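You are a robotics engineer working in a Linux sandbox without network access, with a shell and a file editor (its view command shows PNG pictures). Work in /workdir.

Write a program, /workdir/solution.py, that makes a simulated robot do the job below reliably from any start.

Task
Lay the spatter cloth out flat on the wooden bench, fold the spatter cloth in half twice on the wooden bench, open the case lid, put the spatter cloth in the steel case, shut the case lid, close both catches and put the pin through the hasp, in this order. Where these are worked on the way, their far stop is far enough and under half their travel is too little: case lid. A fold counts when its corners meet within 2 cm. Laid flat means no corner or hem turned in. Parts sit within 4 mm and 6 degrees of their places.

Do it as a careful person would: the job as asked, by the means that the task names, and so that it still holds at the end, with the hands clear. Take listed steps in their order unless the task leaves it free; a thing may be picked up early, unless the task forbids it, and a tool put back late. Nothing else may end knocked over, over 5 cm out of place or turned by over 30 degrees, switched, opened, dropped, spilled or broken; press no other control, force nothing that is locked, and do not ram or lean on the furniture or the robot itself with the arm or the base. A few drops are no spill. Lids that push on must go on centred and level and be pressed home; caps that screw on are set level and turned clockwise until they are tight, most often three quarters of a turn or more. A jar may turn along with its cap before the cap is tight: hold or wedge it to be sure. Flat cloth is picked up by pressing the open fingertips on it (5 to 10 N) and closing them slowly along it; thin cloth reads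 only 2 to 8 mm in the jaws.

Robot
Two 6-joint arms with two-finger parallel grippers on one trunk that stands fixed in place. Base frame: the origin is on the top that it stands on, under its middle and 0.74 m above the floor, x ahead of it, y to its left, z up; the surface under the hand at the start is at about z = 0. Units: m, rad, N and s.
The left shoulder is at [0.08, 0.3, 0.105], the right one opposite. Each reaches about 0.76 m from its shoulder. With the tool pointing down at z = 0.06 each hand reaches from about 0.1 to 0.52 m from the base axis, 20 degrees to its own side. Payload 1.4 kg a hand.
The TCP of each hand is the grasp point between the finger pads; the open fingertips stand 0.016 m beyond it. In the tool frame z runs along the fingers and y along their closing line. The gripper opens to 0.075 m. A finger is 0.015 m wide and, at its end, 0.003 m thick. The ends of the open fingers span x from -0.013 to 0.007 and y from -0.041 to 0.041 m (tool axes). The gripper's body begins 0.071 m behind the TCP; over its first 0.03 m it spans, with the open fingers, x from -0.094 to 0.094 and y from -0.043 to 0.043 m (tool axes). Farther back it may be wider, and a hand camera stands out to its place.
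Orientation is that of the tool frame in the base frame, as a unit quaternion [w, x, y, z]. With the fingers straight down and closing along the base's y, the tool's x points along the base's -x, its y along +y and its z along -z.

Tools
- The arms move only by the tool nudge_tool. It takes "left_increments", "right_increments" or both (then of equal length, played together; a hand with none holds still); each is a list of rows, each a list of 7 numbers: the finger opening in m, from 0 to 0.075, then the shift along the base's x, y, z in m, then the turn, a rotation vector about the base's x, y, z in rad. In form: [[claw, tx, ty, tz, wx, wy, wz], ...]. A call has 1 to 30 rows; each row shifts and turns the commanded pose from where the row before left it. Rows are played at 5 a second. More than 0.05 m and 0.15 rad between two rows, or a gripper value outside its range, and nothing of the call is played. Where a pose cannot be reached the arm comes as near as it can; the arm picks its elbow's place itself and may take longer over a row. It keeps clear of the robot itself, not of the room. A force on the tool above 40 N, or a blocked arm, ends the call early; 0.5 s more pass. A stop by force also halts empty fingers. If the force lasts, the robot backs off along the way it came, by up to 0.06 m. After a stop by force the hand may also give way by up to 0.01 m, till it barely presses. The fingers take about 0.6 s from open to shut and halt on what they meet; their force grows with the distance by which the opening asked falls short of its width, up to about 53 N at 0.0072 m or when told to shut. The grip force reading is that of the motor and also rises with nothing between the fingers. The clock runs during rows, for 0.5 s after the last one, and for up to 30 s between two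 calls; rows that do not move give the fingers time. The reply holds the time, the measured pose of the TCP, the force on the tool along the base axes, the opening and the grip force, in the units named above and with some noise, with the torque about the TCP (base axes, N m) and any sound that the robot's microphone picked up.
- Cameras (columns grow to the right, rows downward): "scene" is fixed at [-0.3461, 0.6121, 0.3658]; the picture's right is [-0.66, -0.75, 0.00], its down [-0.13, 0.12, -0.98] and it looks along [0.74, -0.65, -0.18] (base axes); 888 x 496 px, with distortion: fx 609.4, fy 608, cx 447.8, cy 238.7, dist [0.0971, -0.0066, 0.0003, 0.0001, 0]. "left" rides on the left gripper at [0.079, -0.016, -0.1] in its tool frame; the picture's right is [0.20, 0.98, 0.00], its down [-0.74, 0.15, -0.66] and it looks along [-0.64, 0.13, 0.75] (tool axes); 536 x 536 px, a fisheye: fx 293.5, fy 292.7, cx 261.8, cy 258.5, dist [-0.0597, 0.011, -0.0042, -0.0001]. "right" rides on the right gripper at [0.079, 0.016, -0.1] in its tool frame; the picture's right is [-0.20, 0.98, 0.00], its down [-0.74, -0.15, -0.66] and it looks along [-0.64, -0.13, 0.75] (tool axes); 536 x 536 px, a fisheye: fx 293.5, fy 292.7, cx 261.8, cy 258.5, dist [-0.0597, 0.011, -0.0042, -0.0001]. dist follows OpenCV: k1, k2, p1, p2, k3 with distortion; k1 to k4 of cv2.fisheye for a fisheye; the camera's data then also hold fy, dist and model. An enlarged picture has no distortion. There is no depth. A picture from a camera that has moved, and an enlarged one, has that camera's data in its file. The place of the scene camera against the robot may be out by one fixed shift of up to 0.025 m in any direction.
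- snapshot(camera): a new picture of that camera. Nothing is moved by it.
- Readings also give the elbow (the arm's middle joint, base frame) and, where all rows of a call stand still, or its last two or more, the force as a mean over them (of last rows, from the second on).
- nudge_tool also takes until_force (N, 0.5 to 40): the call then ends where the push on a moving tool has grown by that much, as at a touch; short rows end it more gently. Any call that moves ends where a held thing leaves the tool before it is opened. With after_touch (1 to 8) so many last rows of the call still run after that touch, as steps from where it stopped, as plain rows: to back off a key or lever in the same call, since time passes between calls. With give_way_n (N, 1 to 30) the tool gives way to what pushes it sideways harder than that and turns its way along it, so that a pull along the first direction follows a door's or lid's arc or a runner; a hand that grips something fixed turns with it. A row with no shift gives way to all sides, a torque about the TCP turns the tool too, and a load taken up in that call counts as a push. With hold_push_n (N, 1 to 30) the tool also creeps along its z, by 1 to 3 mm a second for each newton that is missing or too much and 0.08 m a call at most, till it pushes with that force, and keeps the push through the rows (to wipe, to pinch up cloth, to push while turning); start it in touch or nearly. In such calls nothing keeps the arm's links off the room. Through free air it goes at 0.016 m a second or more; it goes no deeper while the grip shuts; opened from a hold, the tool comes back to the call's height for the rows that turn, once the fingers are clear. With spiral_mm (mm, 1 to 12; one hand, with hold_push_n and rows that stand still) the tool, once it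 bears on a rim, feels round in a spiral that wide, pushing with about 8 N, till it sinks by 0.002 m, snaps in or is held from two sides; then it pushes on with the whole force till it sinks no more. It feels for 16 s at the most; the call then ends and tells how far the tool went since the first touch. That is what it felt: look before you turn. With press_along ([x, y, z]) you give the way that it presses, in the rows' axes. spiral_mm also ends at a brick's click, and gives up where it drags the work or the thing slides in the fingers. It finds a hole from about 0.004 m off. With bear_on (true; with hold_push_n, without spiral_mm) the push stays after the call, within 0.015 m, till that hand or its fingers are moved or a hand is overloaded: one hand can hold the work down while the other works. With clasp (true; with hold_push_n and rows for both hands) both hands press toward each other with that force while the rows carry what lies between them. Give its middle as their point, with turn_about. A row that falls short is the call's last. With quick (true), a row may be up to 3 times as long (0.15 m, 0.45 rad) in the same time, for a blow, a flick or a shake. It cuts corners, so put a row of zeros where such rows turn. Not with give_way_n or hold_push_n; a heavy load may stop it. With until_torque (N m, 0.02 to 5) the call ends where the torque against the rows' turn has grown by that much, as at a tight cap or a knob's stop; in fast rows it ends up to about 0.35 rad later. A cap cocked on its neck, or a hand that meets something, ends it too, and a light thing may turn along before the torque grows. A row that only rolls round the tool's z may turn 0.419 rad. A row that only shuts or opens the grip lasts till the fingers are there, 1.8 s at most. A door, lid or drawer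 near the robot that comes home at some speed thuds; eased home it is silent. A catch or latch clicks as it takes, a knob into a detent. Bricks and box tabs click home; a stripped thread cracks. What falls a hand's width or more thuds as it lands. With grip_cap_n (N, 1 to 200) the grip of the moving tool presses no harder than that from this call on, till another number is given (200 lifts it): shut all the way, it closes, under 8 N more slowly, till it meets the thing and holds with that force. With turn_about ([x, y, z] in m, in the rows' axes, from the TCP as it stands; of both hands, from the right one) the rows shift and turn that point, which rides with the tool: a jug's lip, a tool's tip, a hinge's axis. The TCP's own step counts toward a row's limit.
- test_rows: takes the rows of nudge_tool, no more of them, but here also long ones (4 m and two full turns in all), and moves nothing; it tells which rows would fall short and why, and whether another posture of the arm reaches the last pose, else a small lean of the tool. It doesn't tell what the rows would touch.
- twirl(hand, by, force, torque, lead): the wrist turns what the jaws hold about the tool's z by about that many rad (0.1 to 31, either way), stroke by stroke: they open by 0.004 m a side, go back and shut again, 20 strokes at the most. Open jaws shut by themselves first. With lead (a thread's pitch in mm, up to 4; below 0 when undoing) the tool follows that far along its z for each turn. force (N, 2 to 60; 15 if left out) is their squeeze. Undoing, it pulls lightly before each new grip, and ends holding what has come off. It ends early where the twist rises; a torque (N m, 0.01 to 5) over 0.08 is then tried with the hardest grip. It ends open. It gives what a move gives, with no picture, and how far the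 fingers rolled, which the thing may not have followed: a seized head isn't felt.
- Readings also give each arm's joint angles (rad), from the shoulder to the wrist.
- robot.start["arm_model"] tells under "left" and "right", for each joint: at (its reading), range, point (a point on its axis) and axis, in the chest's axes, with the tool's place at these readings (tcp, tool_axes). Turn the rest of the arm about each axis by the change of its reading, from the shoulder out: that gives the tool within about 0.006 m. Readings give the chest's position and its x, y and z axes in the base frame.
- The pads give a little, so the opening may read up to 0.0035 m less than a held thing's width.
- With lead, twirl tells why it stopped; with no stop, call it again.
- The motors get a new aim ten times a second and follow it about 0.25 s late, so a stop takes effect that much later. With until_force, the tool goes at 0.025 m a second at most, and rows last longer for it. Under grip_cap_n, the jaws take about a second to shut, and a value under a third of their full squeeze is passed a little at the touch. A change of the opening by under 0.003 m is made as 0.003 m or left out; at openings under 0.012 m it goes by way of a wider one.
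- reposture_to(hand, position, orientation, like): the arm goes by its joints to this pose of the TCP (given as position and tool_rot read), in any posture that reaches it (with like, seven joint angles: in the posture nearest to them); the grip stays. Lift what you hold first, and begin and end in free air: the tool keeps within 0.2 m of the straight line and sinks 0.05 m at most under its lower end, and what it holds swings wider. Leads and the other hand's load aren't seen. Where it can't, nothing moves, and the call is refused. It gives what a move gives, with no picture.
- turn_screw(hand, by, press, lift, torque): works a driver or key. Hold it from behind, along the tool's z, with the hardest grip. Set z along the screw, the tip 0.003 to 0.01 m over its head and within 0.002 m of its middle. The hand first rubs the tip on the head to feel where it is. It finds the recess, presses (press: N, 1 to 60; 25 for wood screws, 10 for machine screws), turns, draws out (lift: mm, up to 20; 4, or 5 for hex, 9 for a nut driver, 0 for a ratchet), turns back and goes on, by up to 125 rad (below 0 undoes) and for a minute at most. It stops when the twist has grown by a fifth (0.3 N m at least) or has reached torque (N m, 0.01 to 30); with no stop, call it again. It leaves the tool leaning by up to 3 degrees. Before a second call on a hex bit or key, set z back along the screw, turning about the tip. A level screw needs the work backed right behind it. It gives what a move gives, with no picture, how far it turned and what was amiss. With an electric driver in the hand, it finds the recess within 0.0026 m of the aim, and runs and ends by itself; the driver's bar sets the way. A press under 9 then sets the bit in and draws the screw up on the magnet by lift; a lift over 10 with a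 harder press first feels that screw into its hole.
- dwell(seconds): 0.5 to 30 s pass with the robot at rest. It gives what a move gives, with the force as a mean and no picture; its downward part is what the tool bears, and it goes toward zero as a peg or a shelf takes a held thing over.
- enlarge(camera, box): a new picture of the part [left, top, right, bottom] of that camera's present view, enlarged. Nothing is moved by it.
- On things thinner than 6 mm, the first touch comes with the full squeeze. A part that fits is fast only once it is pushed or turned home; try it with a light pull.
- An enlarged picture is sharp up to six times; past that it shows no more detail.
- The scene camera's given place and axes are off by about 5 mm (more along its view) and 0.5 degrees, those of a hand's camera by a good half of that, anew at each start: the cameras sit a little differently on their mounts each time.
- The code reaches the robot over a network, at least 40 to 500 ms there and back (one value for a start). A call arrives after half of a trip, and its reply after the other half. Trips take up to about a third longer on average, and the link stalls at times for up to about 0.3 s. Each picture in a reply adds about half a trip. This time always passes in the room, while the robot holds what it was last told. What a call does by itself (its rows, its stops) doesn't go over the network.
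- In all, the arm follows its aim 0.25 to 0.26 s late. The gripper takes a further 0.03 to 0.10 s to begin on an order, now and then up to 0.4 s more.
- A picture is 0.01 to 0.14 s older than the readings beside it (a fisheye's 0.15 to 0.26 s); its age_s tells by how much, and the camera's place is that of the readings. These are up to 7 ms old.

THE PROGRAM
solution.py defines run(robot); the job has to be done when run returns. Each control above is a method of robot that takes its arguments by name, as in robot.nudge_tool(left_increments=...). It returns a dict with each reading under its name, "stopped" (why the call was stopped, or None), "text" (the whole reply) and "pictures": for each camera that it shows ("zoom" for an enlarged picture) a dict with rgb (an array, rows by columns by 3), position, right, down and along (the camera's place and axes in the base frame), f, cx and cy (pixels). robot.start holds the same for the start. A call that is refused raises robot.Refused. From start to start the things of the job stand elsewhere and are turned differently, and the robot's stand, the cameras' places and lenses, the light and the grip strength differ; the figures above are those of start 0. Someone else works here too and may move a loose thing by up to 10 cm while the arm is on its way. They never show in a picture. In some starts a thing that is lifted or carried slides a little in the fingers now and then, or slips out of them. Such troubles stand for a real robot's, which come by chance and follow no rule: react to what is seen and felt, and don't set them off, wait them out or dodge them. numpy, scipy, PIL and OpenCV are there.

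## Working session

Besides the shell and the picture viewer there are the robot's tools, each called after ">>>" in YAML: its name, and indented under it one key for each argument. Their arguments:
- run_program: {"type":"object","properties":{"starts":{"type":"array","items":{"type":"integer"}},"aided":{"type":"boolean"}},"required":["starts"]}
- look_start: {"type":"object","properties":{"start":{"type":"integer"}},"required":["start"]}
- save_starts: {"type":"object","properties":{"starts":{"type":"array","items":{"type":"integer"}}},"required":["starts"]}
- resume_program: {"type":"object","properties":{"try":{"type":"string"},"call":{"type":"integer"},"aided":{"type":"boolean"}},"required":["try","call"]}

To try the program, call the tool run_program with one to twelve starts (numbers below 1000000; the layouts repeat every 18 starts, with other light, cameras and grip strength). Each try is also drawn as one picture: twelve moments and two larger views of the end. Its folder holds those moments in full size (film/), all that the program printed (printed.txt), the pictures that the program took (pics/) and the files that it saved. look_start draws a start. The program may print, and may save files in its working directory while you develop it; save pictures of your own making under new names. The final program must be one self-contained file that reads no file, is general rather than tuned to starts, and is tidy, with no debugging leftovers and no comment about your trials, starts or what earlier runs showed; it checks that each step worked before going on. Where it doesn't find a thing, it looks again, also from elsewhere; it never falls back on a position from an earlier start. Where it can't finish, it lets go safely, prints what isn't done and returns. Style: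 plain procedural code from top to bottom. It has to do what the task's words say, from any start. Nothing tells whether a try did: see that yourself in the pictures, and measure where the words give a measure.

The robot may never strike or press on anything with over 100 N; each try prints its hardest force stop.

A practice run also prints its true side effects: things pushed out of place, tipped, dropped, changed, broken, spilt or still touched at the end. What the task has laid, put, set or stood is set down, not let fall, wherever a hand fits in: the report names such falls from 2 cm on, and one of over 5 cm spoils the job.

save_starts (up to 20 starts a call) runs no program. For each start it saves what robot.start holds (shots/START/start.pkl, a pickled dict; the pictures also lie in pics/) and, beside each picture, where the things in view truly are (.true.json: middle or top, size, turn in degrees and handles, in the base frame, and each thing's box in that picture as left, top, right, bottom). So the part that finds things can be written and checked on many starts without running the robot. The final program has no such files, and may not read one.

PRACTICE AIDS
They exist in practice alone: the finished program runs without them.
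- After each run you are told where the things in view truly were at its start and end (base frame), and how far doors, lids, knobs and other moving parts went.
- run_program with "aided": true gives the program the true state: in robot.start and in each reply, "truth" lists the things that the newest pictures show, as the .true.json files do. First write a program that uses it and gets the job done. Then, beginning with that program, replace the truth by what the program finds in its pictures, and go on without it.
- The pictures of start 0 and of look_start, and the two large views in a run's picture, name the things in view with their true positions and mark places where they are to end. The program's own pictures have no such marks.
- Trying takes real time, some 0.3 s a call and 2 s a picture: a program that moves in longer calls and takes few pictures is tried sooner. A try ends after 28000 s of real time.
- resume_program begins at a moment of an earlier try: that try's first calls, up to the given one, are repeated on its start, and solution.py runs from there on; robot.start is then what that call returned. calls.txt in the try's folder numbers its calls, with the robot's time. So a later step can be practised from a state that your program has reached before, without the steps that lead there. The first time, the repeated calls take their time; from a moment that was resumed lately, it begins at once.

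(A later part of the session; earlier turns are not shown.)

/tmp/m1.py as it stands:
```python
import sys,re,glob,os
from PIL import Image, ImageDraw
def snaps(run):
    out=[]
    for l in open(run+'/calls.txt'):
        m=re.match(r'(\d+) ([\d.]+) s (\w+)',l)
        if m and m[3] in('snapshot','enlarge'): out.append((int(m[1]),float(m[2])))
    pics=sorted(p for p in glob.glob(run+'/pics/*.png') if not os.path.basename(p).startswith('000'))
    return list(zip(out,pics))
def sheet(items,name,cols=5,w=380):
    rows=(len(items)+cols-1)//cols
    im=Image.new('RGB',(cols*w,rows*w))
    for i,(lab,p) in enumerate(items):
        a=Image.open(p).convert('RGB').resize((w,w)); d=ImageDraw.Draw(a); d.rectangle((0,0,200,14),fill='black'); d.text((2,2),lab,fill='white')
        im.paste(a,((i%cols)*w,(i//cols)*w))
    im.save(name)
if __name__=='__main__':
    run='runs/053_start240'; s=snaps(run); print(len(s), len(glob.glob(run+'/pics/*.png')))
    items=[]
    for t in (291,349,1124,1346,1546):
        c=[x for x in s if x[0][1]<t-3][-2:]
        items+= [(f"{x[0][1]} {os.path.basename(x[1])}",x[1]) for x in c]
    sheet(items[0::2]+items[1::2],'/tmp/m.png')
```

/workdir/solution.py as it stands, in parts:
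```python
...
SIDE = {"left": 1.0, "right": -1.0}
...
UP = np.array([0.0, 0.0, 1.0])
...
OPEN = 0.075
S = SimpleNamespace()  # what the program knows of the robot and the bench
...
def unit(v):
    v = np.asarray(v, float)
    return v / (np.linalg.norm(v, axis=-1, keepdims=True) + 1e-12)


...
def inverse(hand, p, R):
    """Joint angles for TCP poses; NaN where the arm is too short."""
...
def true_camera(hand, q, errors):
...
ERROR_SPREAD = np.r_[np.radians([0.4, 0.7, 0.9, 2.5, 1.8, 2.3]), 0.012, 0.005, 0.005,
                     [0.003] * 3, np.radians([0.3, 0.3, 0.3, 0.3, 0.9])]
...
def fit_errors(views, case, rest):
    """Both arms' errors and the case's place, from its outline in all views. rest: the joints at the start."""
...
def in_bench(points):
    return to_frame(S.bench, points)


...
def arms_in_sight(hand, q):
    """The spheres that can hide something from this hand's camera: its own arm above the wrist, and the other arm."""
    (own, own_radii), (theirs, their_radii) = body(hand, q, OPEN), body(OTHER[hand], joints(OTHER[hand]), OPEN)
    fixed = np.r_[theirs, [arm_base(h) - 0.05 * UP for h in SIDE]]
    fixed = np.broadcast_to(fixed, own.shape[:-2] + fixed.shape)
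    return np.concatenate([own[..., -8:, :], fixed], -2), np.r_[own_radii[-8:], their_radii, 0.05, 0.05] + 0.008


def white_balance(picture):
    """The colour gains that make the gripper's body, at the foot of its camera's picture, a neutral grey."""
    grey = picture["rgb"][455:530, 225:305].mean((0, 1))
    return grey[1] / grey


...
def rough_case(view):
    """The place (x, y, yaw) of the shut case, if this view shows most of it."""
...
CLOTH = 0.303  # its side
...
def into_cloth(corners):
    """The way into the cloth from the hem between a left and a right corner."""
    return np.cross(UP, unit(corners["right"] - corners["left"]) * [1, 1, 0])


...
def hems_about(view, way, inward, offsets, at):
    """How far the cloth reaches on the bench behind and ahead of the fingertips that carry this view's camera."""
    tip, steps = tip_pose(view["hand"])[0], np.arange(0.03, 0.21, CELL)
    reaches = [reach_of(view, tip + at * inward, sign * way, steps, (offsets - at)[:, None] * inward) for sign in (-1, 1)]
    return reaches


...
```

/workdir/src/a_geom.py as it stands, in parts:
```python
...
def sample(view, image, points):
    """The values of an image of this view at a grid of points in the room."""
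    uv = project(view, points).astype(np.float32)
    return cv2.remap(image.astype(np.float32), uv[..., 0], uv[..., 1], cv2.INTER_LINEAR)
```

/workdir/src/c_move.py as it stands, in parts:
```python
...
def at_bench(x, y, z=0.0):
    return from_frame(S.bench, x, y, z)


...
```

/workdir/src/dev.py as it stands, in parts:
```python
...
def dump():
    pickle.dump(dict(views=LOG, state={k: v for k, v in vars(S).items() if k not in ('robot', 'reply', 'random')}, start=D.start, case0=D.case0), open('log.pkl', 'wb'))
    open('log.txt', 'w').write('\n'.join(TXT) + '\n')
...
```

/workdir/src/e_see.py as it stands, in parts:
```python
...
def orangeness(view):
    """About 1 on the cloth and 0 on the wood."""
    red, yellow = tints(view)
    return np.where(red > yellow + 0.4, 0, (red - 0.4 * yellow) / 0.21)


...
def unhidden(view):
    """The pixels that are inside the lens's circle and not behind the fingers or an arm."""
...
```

```bash
cd /workdir; cat > /tmp/off.py <<'E'
import sys,json,pickle,numpy as np,os
sys.path.insert(0,'/tmp'); from m1 import snaps
from PIL import Image
from scipy.optimize import least_squares
G={}; exec(open('/workdir/runs/053_start240/solution.py').read(),G); globals().update({k:v for k,v in G.items() if not k.startswith('__')})
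def raw(p):
    v=json.load(open(p[:-4]+'.json')); v['rgb']=np.array(Image.open(p).convert('RGB')); v['hand']='left' if 'left' in p else 'right' if 'right' in p else None
    return v
def q_of(v):
    h=v['hand']; s=SIDE[h]
    along, right = unit([-0.643, 0.133 * s, 0.754]), unit([0.203 * s, 0.979, 0]); down = unit(np.cross(along, right))
    mount = np.column_stack([np.cross(down, along), down, along])
    A=np.column_stack([v['right'],v['down'],v['along']]); U,_,Vt=np.linalg.svd(A); R=U@Vt@mount.T
    return inverse(h,np.array(v['position'])-R@[0.079,-0.0163*s,-0.1002],R)
PARK=np.array([0.4,-0.5,1.95,1.2,0,0])
def setq(**q):
    S.q.update(q)
G['joints']=lambda h:S.q[h]
G['width']=lambda h:S.w[h]
def view_of(p,grip=OPEN):
    v=raw(p); h=v['hand']; q=q_of(v); S.q[h]=q
    v.update(q=q,grip=grip,arms=arms_in_sight(h,q)); v['eye'],v['axes']=true_camera(h,q,S.errors[h])
    v['rgb']=np.clip(v['rgb']*S.balance[h]+0.5,0,255).astype(np.uint8); return v
def load(run):
    S.q={h:PARK*[SIDE[h],1,1,1,1,1] for h in SIDE}; S.w={h:0.002 for h in SIDE}; S.grip={h:OPEN for h in SIDE}
    st={h:raw(f'{run}/pics/000_{h}.png') for h in SIDE}
    S.robot=SimpleNamespace(start={'pictures':st}); S.random=np.random.default_rng(0)
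    S.balance={h:white_balance(st[h]) for h in SIDE}; S.errors={h:0*ERROR_SPREAD for h in SIDE}
    s=snaps(run); c=f'/tmp/cal_{os.path.basename(run)}.pkl'
    if os.path.exists(c): S.case,S.errors=pickle.load(open(c,'rb'))
    else:
        case=None;k=0
        while case is None: case=rough_case(view_of(s[k][1])); k+=1
        vs=[]
        for _,p in s[k:k+20]:
            S.q={h:PARK*[SIDE[h],1,1,1,1,1] for h in SIDE}; vs.append(view_of(p))
        S.case,S.errors,lo=fit_errors(vs,case,{h:q_of(st[h]) for h in SIDE}); print('case',S.case,np.percentile(lo,80))
        pickle.dump((S.case,S.errors),open(c,'wb'))
    S.bench=S.case
    return s
if __name__=='__main__':
    for n,ts in ((240,(291,349,1124,1346,1546)),(237,(912,))):
        s=load(f'runs/053_start{n}')
        for t in ts:
            ps=[x[1] for x in s if x[0][1]<t-3][-2:]
            vs=[view_of(p,0.002) for p in ps]; vs=[view_of(p,0.002) for p in ps]
            tips={h:G['tip_pose'](h)[0] for h in SIDE}; way=into_cloth(tips)
            for v in vs:
                h=v['hand']; b,a=hems_about(v,way,SIDE[h]*np.cross(way,UP),np.arange(0,0.09,0.005),-0.015)
                print(n,t,h,'behind %.1f ahead %.1f out %.1f sum %.1f'%(1000*b,1000*a,1000*(a-b),1000*(a+b)),in_bench(tips[h]).round(3))
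    print(CLOTH)
E
time python3 /tmp/off.py
```

```text
case [0.42480048 0.09375475 0.01042831] 0.003837434722639522
240 291 left behind 133.5 ahead 131.1 out -2.4 sum 264.6 [-0.132 -0.213  0.01 ]
240 291 right behind 155.3 ahead 140.7 out -14.6 sum 296.0 [-0.133 -0.473  0.018]
240 349 left behind 132.0 ahead 132.8 out 0.8 sum 264.8 [-0.132 -0.218  0.012]
240 349 right behind 122.8 ahead 123.1 out 0.4 sum 245.9 [-0.116 -0.478  0.018]
240 1124 left behind 130.5 ahead 149.5 out 19.0 sum 280.0 [-0.124 -0.196  0.018]
240 1124 right behind 127.5 ahead 109.7 out -17.8 sum 237.2 [-0.132 -0.459  0.018]
240 1346 left behind 131.9 ahead 148.7 out 16.7 sum 280.6 [-0.127 -0.199  0.014]
240 1346 right behind 125.4 ahead 126.9 out 1.5 sum 252.3 [-0.135 -0.461  0.018]
240 1546 left behind 131.2 ahead 147.8 out 16.6 sum 279.0 [-0.128 -0.197  0.013]
240 1546 right behind 124.8 ahead 128.1 out 3.3 sum 252.9 [-0.134 -0.462  0.018]
case [ 0.37201578  0.04323462 -0.001645  ] 0.003366835277555003
237 912 left behind 133.5 ahead 140.4 out 6.9 sum 273.9 [-0.074 -0.209  0.012]
237 912 right behind 131.5 ahead 118.0 out -13.5 sum 249.5 [-0.079 -0.463  0.02 ]
0.303
real	0m7.547s
user	0m12.580s
sys	0m0.232s
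```

```bash
cd /workdir; cat > /tmp/off2.py <<'E'
exec(open('/tmp/off.py').read().split("if __name__")[0])
rows=[]
for n,ts in ((240,(349,1124,1346)),(237,(912,))):
    s=load(f'runs/053_start{n}')
    for t in ts:
        ps=[x[1] for x in s if x[0][1]<t-3][-2:]
        vs=[view_of(p,0.002) for p in ps]; vs=[view_of(p,0.002) for p in ps]
        tips={h:G['tip_pose'](h)[0] for h in SIDE}; way=into_cloth(tips); row=[]
        for v in vs:
            h=v['hand']; inw=SIDE[h]*np.cross(way,UP)
            g=tips[h]*[1,1,0]+0.001*UP+np.arange(-0.2,0.2,0.0005)[:,None]*way+np.arange(-0.04,0.11,0.0005)[:,None,None]*inw
            im=np.stack([sample(v,v['rgb'][...,k].astype(np.float32),g) for k in range(3)],-1)
            im*= (0.4+0.6*(sample(v,unhidden(v),g)>0.99))[...,None]
            o=(sample(v,orangeness(v),g)>0.5).astype(np.uint8); e=o!=cv2.erode(o,np.ones((3,3)))
            im[e]=[0,255,0]; im[80]=255; im[260]=255; im[:,400]=255; im[:,400+260]=[0,0,255]; im[:,400-260]=[0,0,255]
            row.append(im.astype(np.uint8))
        rows.append(np.hstack(row))
Image.fromarray(np.vstack(rows)).save('/tmp/m.png')
E
python3 /tmp/off2.py
```

```text
(no output)
```

View /tmp/m.png

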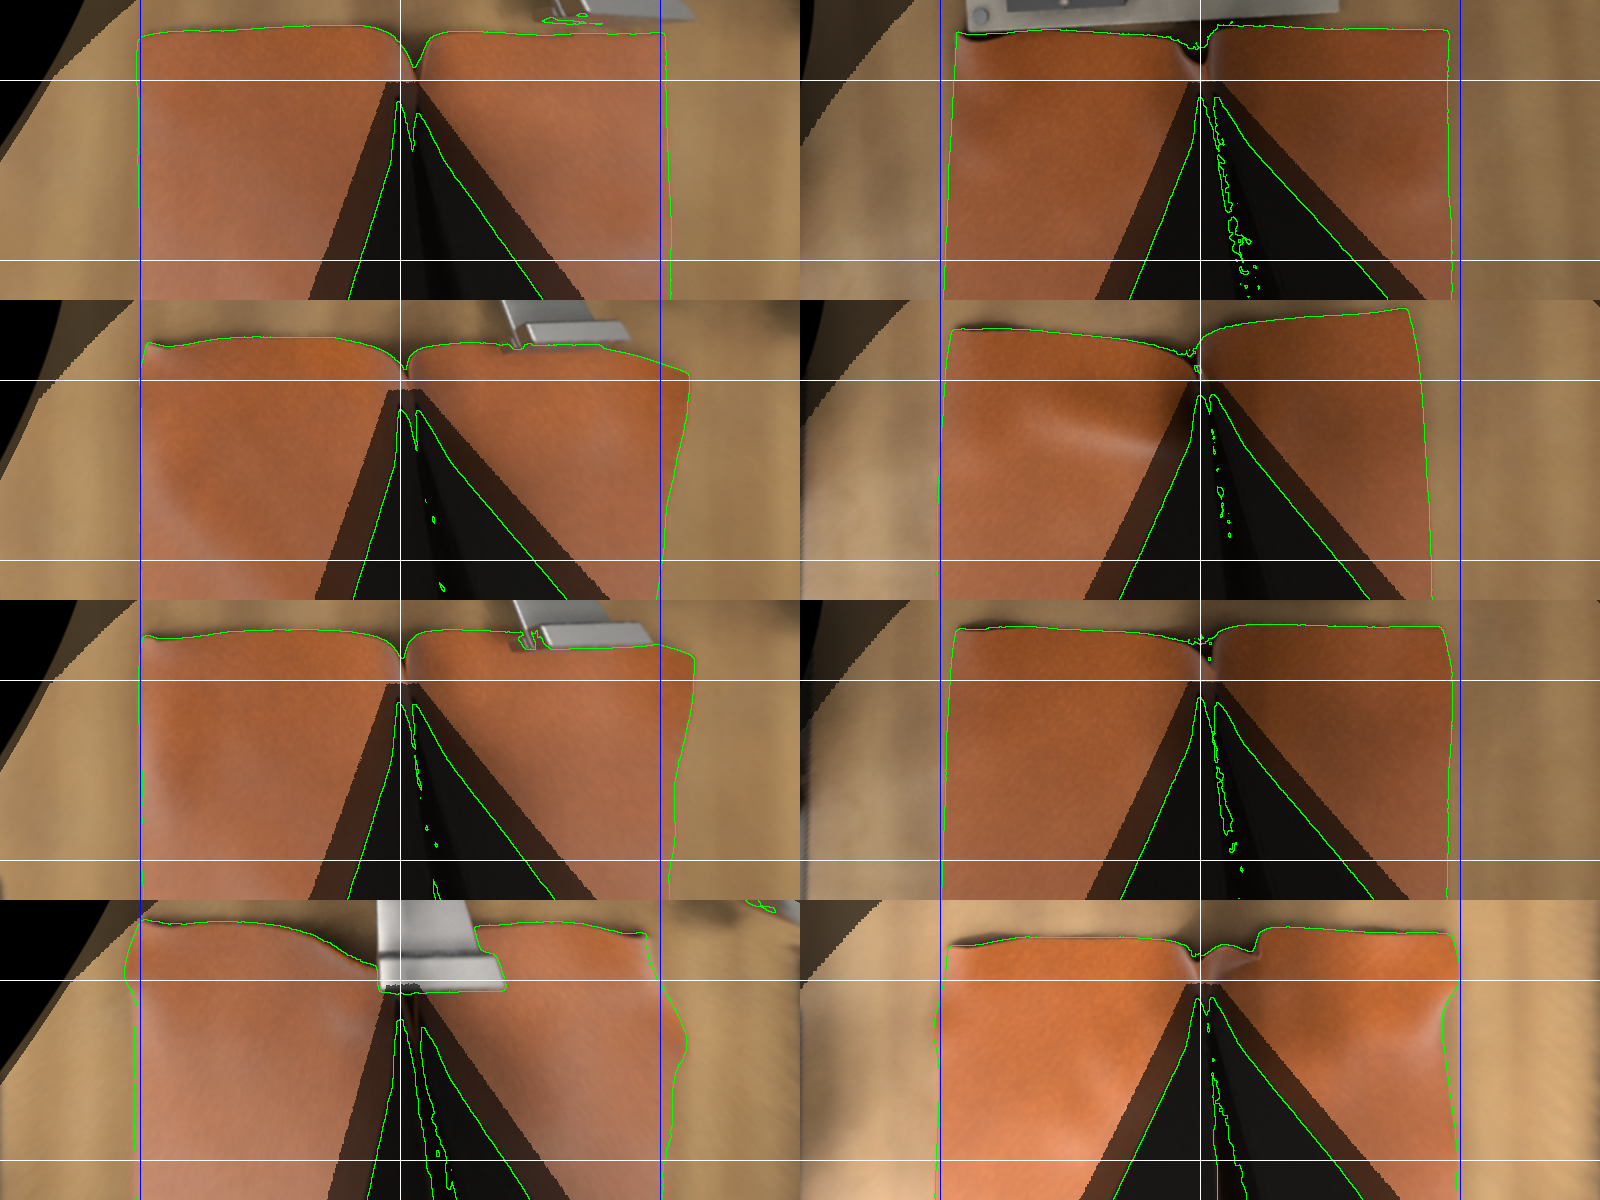

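```bash
cd /workdir; cat > /tmp/off3.py <<'E'
exec(open('/tmp/off.py').read().split("if __name__")[0])
n=int(sys.argv[1]); s=load(f'runs/053_start{n}')
tiles=[];last=-99
for (c,t),p in s[21:]:
    v=raw(p)
    if v['hand'] is None or v['position'][2]<0.215 or t-last<12: continue
    S.q={h:PARK*[SIDE[h],1,1,1,1,1] for h in SIDE}
    v=view_of(p); last=t
    g=at_bench(np.linspace(0.2,-0.33,212)[:,None],np.linspace(-0.08,-0.58,200),0.002)
    im=np.stack([sample(v,v['rgb'][...,k].astype(np.float32),g) for k in range(3)],-1).astype(np.uint8).copy()
    cv2.putText(im,'%d'%t,(2,12),0,0.45,(255,255,255)); tiles.append(im)
tiles=tiles[:54]
while len(tiles)%9: tiles.append(0*tiles[0])
Image.fromarray(np.vstack([np.hstack(tiles[i:i+9]) for i in range(0,len(tiles),9)])).save(f'/tmp/f{n}.png')
E
for n in 239 242 243 240 237; do python3 /tmp/off3.py $n & done; wait
```

```text
case [ 0.32120542  0.09448222 -0.00991067] 0.0025032810202016507
case [0.32059589 0.14601412 0.00149559] 0.002494680398955656
case [ 3.71639169e-01  9.41223175e-02 -3.32892446e-04] 0.002565647044083852
```

View /tmp/f242.png

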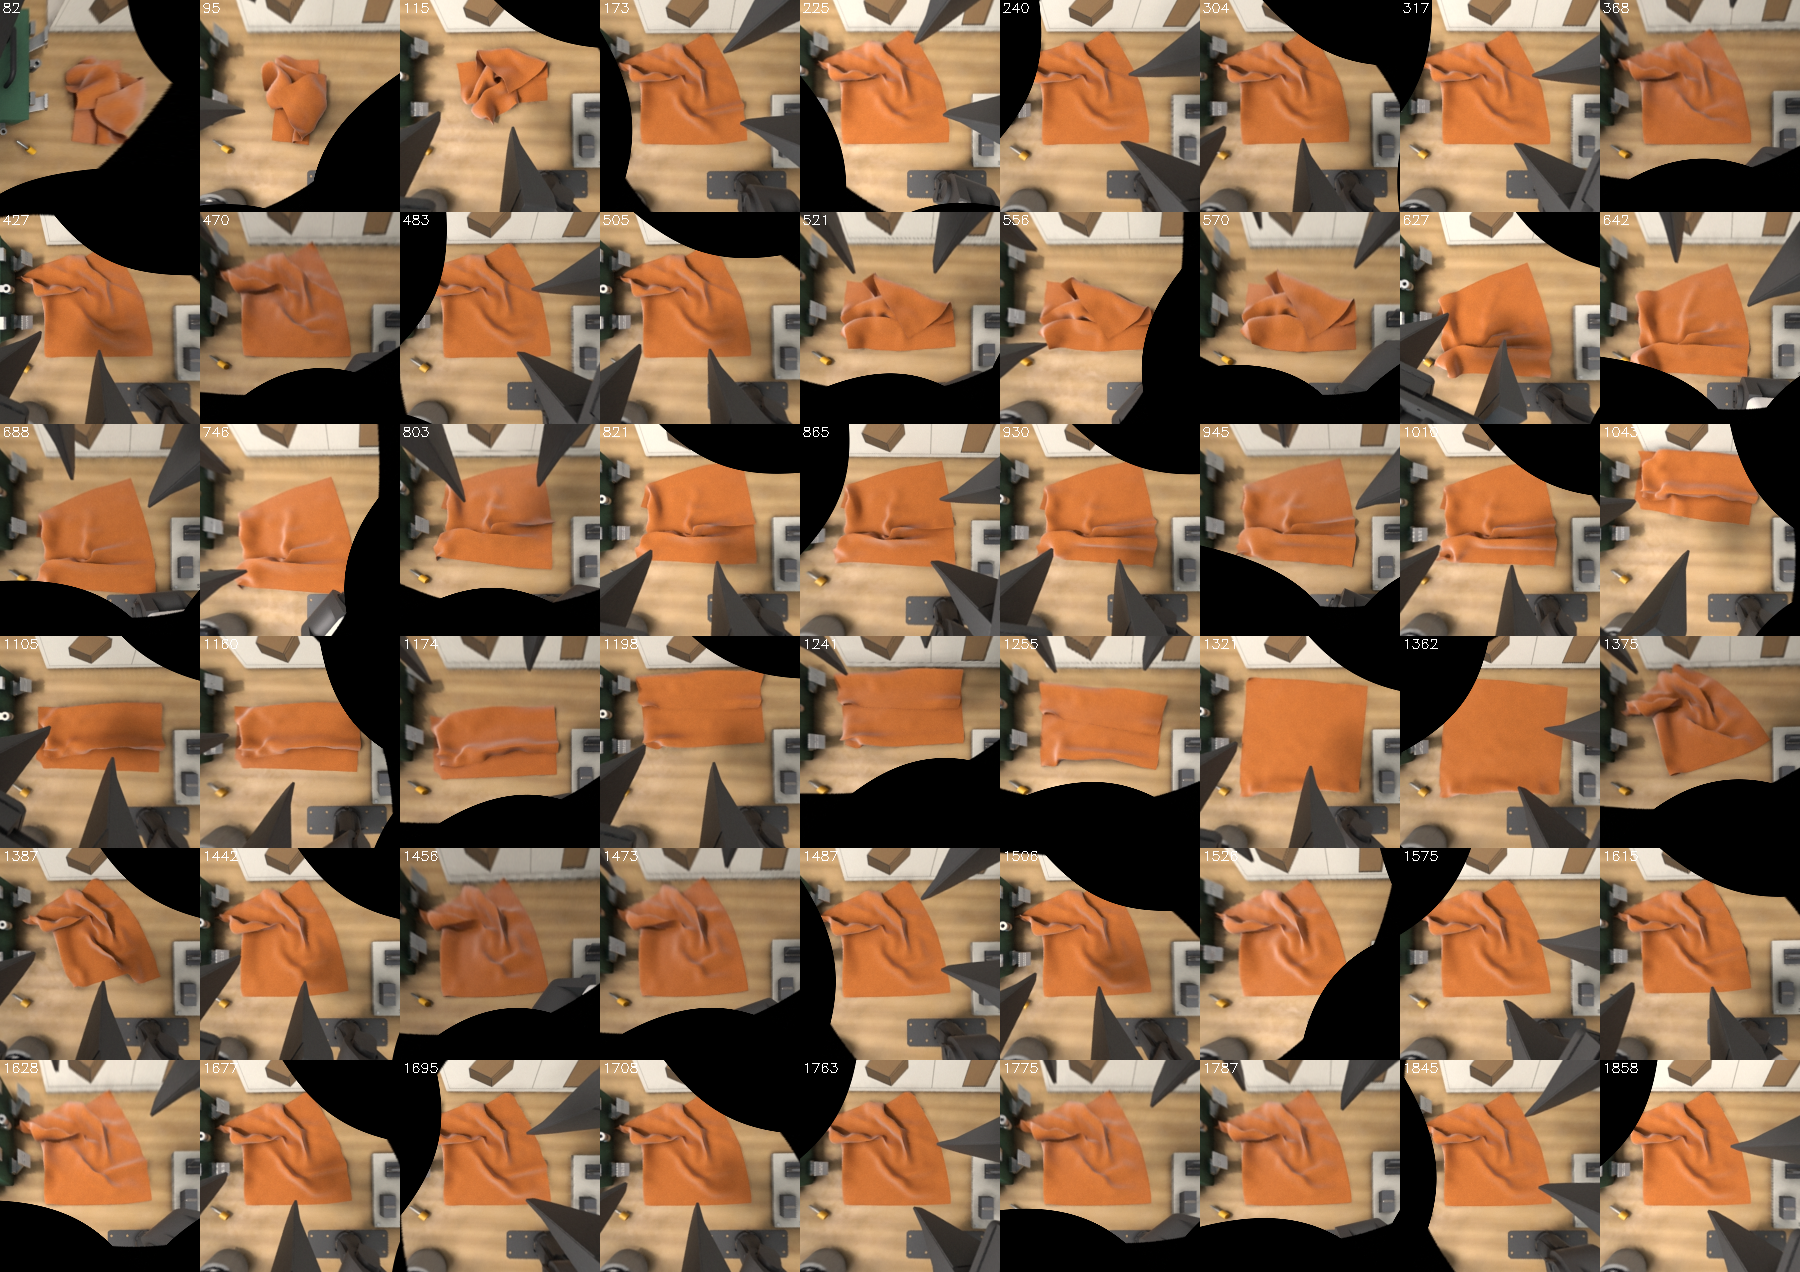

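View /tmp/f243.png

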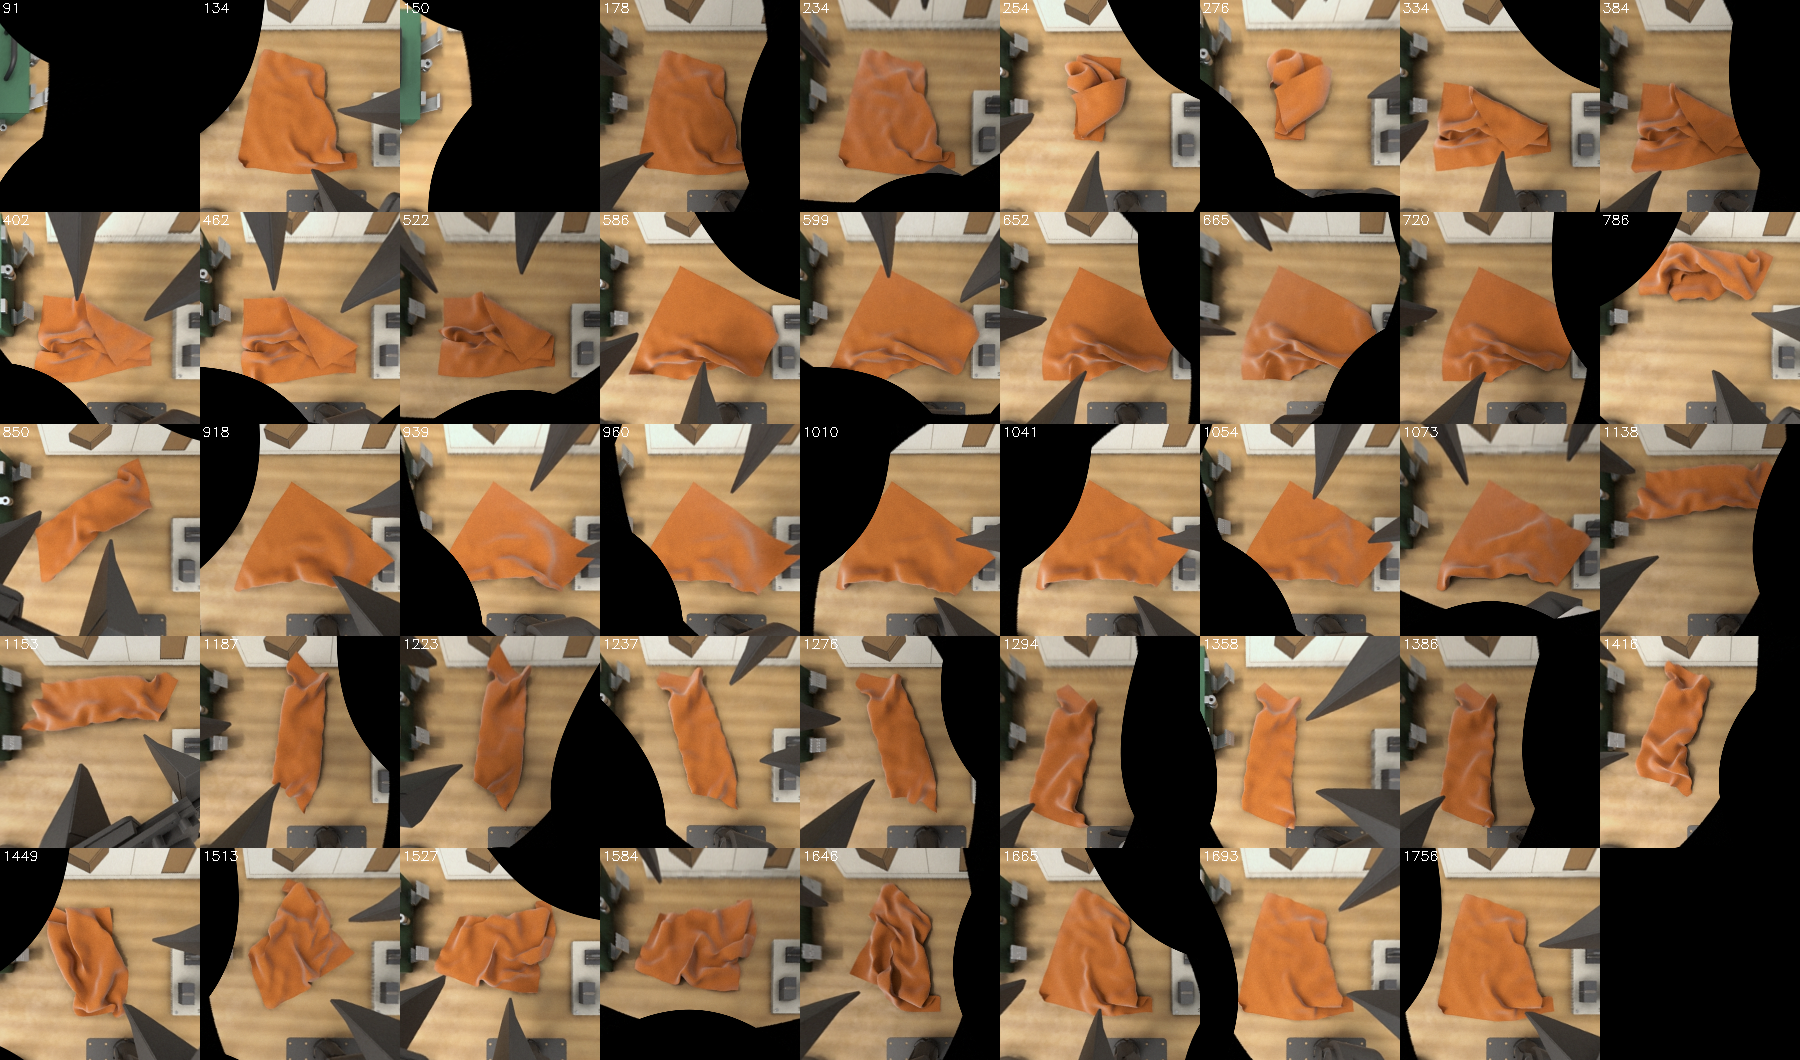

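View /tmp/f239.png

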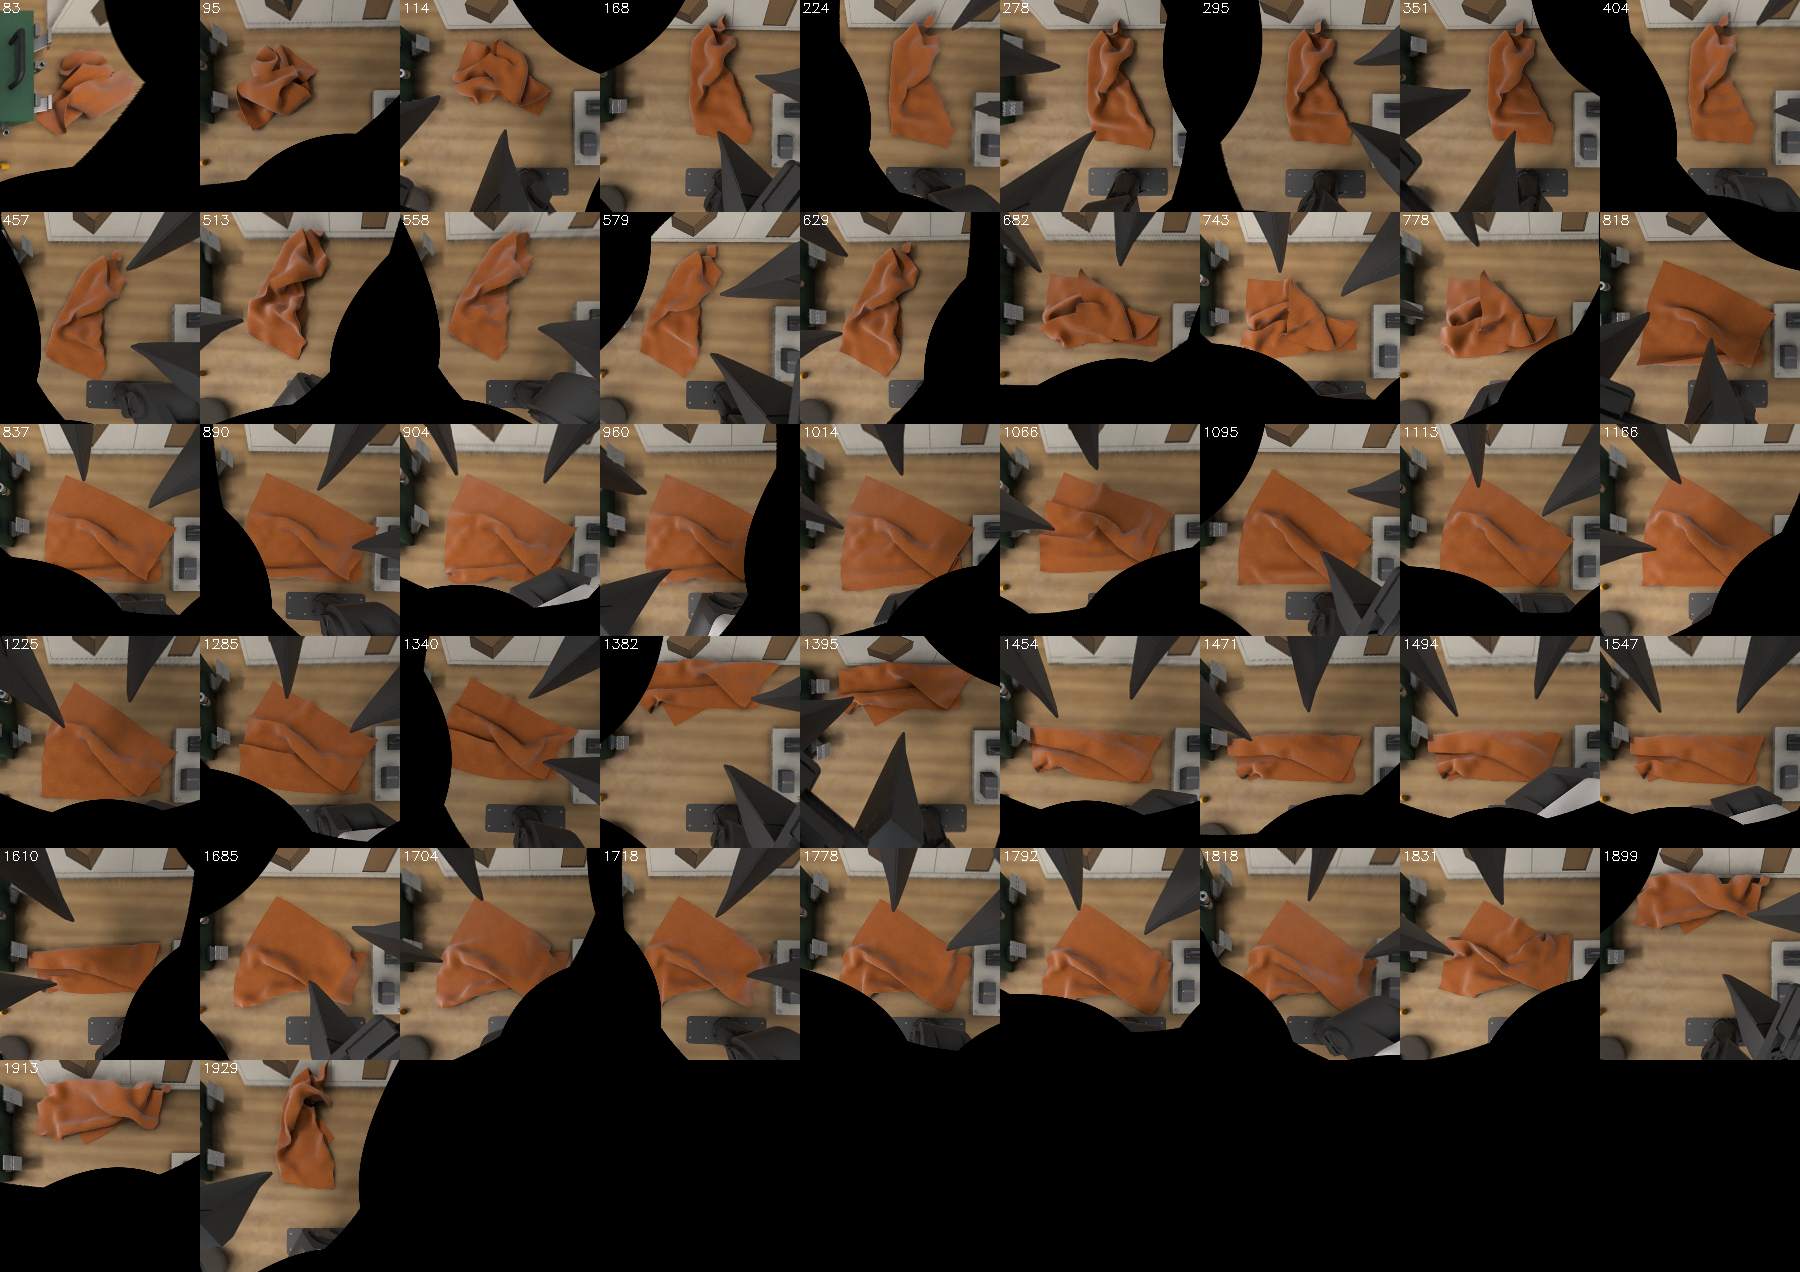

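```bash
cd /workdir; sed -i "s/pics=sorted(p for p in glob.glob(run+'\/pics\/\*.png') if not os.path.basename(p).startswith('000'))/pics=sorted((p for p in glob.glob(run+'\/pics\/*.png') if not os.path.basename(p).startswith('000')),key=lambda p:int(os.path.basename(p).split('_')[0]))/" /tmp/m1.py; for n in 239 242 243 240 237; do python3 /tmp/off3.py $n & done; wait
cat > /tmp/off4.py <<'E'
exec(open('/tmp/off.py').read().split("if __name__")[0])
from m1 import sheet
n=int(sys.argv[1]); t0,t1=map(float,sys.argv[2:4]); run=f'runs/053_start{n}'; s=snaps(run)
sheet([(f'{t} {os.path.basename(p)}',p) for (c,t),p in s if t0<t<t1][:24],'/tmp/m.png',6,310)
last=None
for l in open(run+'/calls.txt'):
    w=l.split(); t=float(w[1])
    if t0<t<t1: print(('%.1f'%(t-last) if last else '')+('S' if w[3]=='snapshot' else ''),end=' ')
    last=t
E
python3 /tmp/off4.py 242 1400 1620
```

```text
1.2 0.8 0.9 1.6 0.8 0.8 0.8 1.1 0.8 0.8 0.8 0.8 1.0 1.5 5.1 1.2 0.8 1.0 1.6 0.8 0.8 0.8 0.7 1.0 0.8 1.0 1.6 1.0 1.4 1.2 4.6 3.3 0.1S 3.5 0.1S 6.0 0.0S 4.1 0.0S 2.6 5.8 0.1S 7.0 1.5 0.0S 5.2 0.1S 2.6 0.1S 1.4 5.2 0.0S 4.5 0.1S 5.2 0.1S 7.2 1.2 0.1S 2.9 1.6 0.0S 2.7 0.1S 3.7 0.1S 7.1 2.0 0.1S 6.7 1.2 0.8 1.0 1.6 0.7 0.8 0.8 1.0 0.8 1.1 1.6 4.6 1.2 0.8 1.0 1.6 0.8 0.8 0.8 0.7 1.0 0.8 1.0 1.6 1.0 1.5 1.2 4.8 5.6 0.1S 3.8 0.1S 1.9 0.1S 3.1 0.1S 4.8 1.2 0.8 1.0 1.6 5.4 1.2 0.8 1.0 1.6 1.2 1.3 1.2 3.7 4.0 0.1S 
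```

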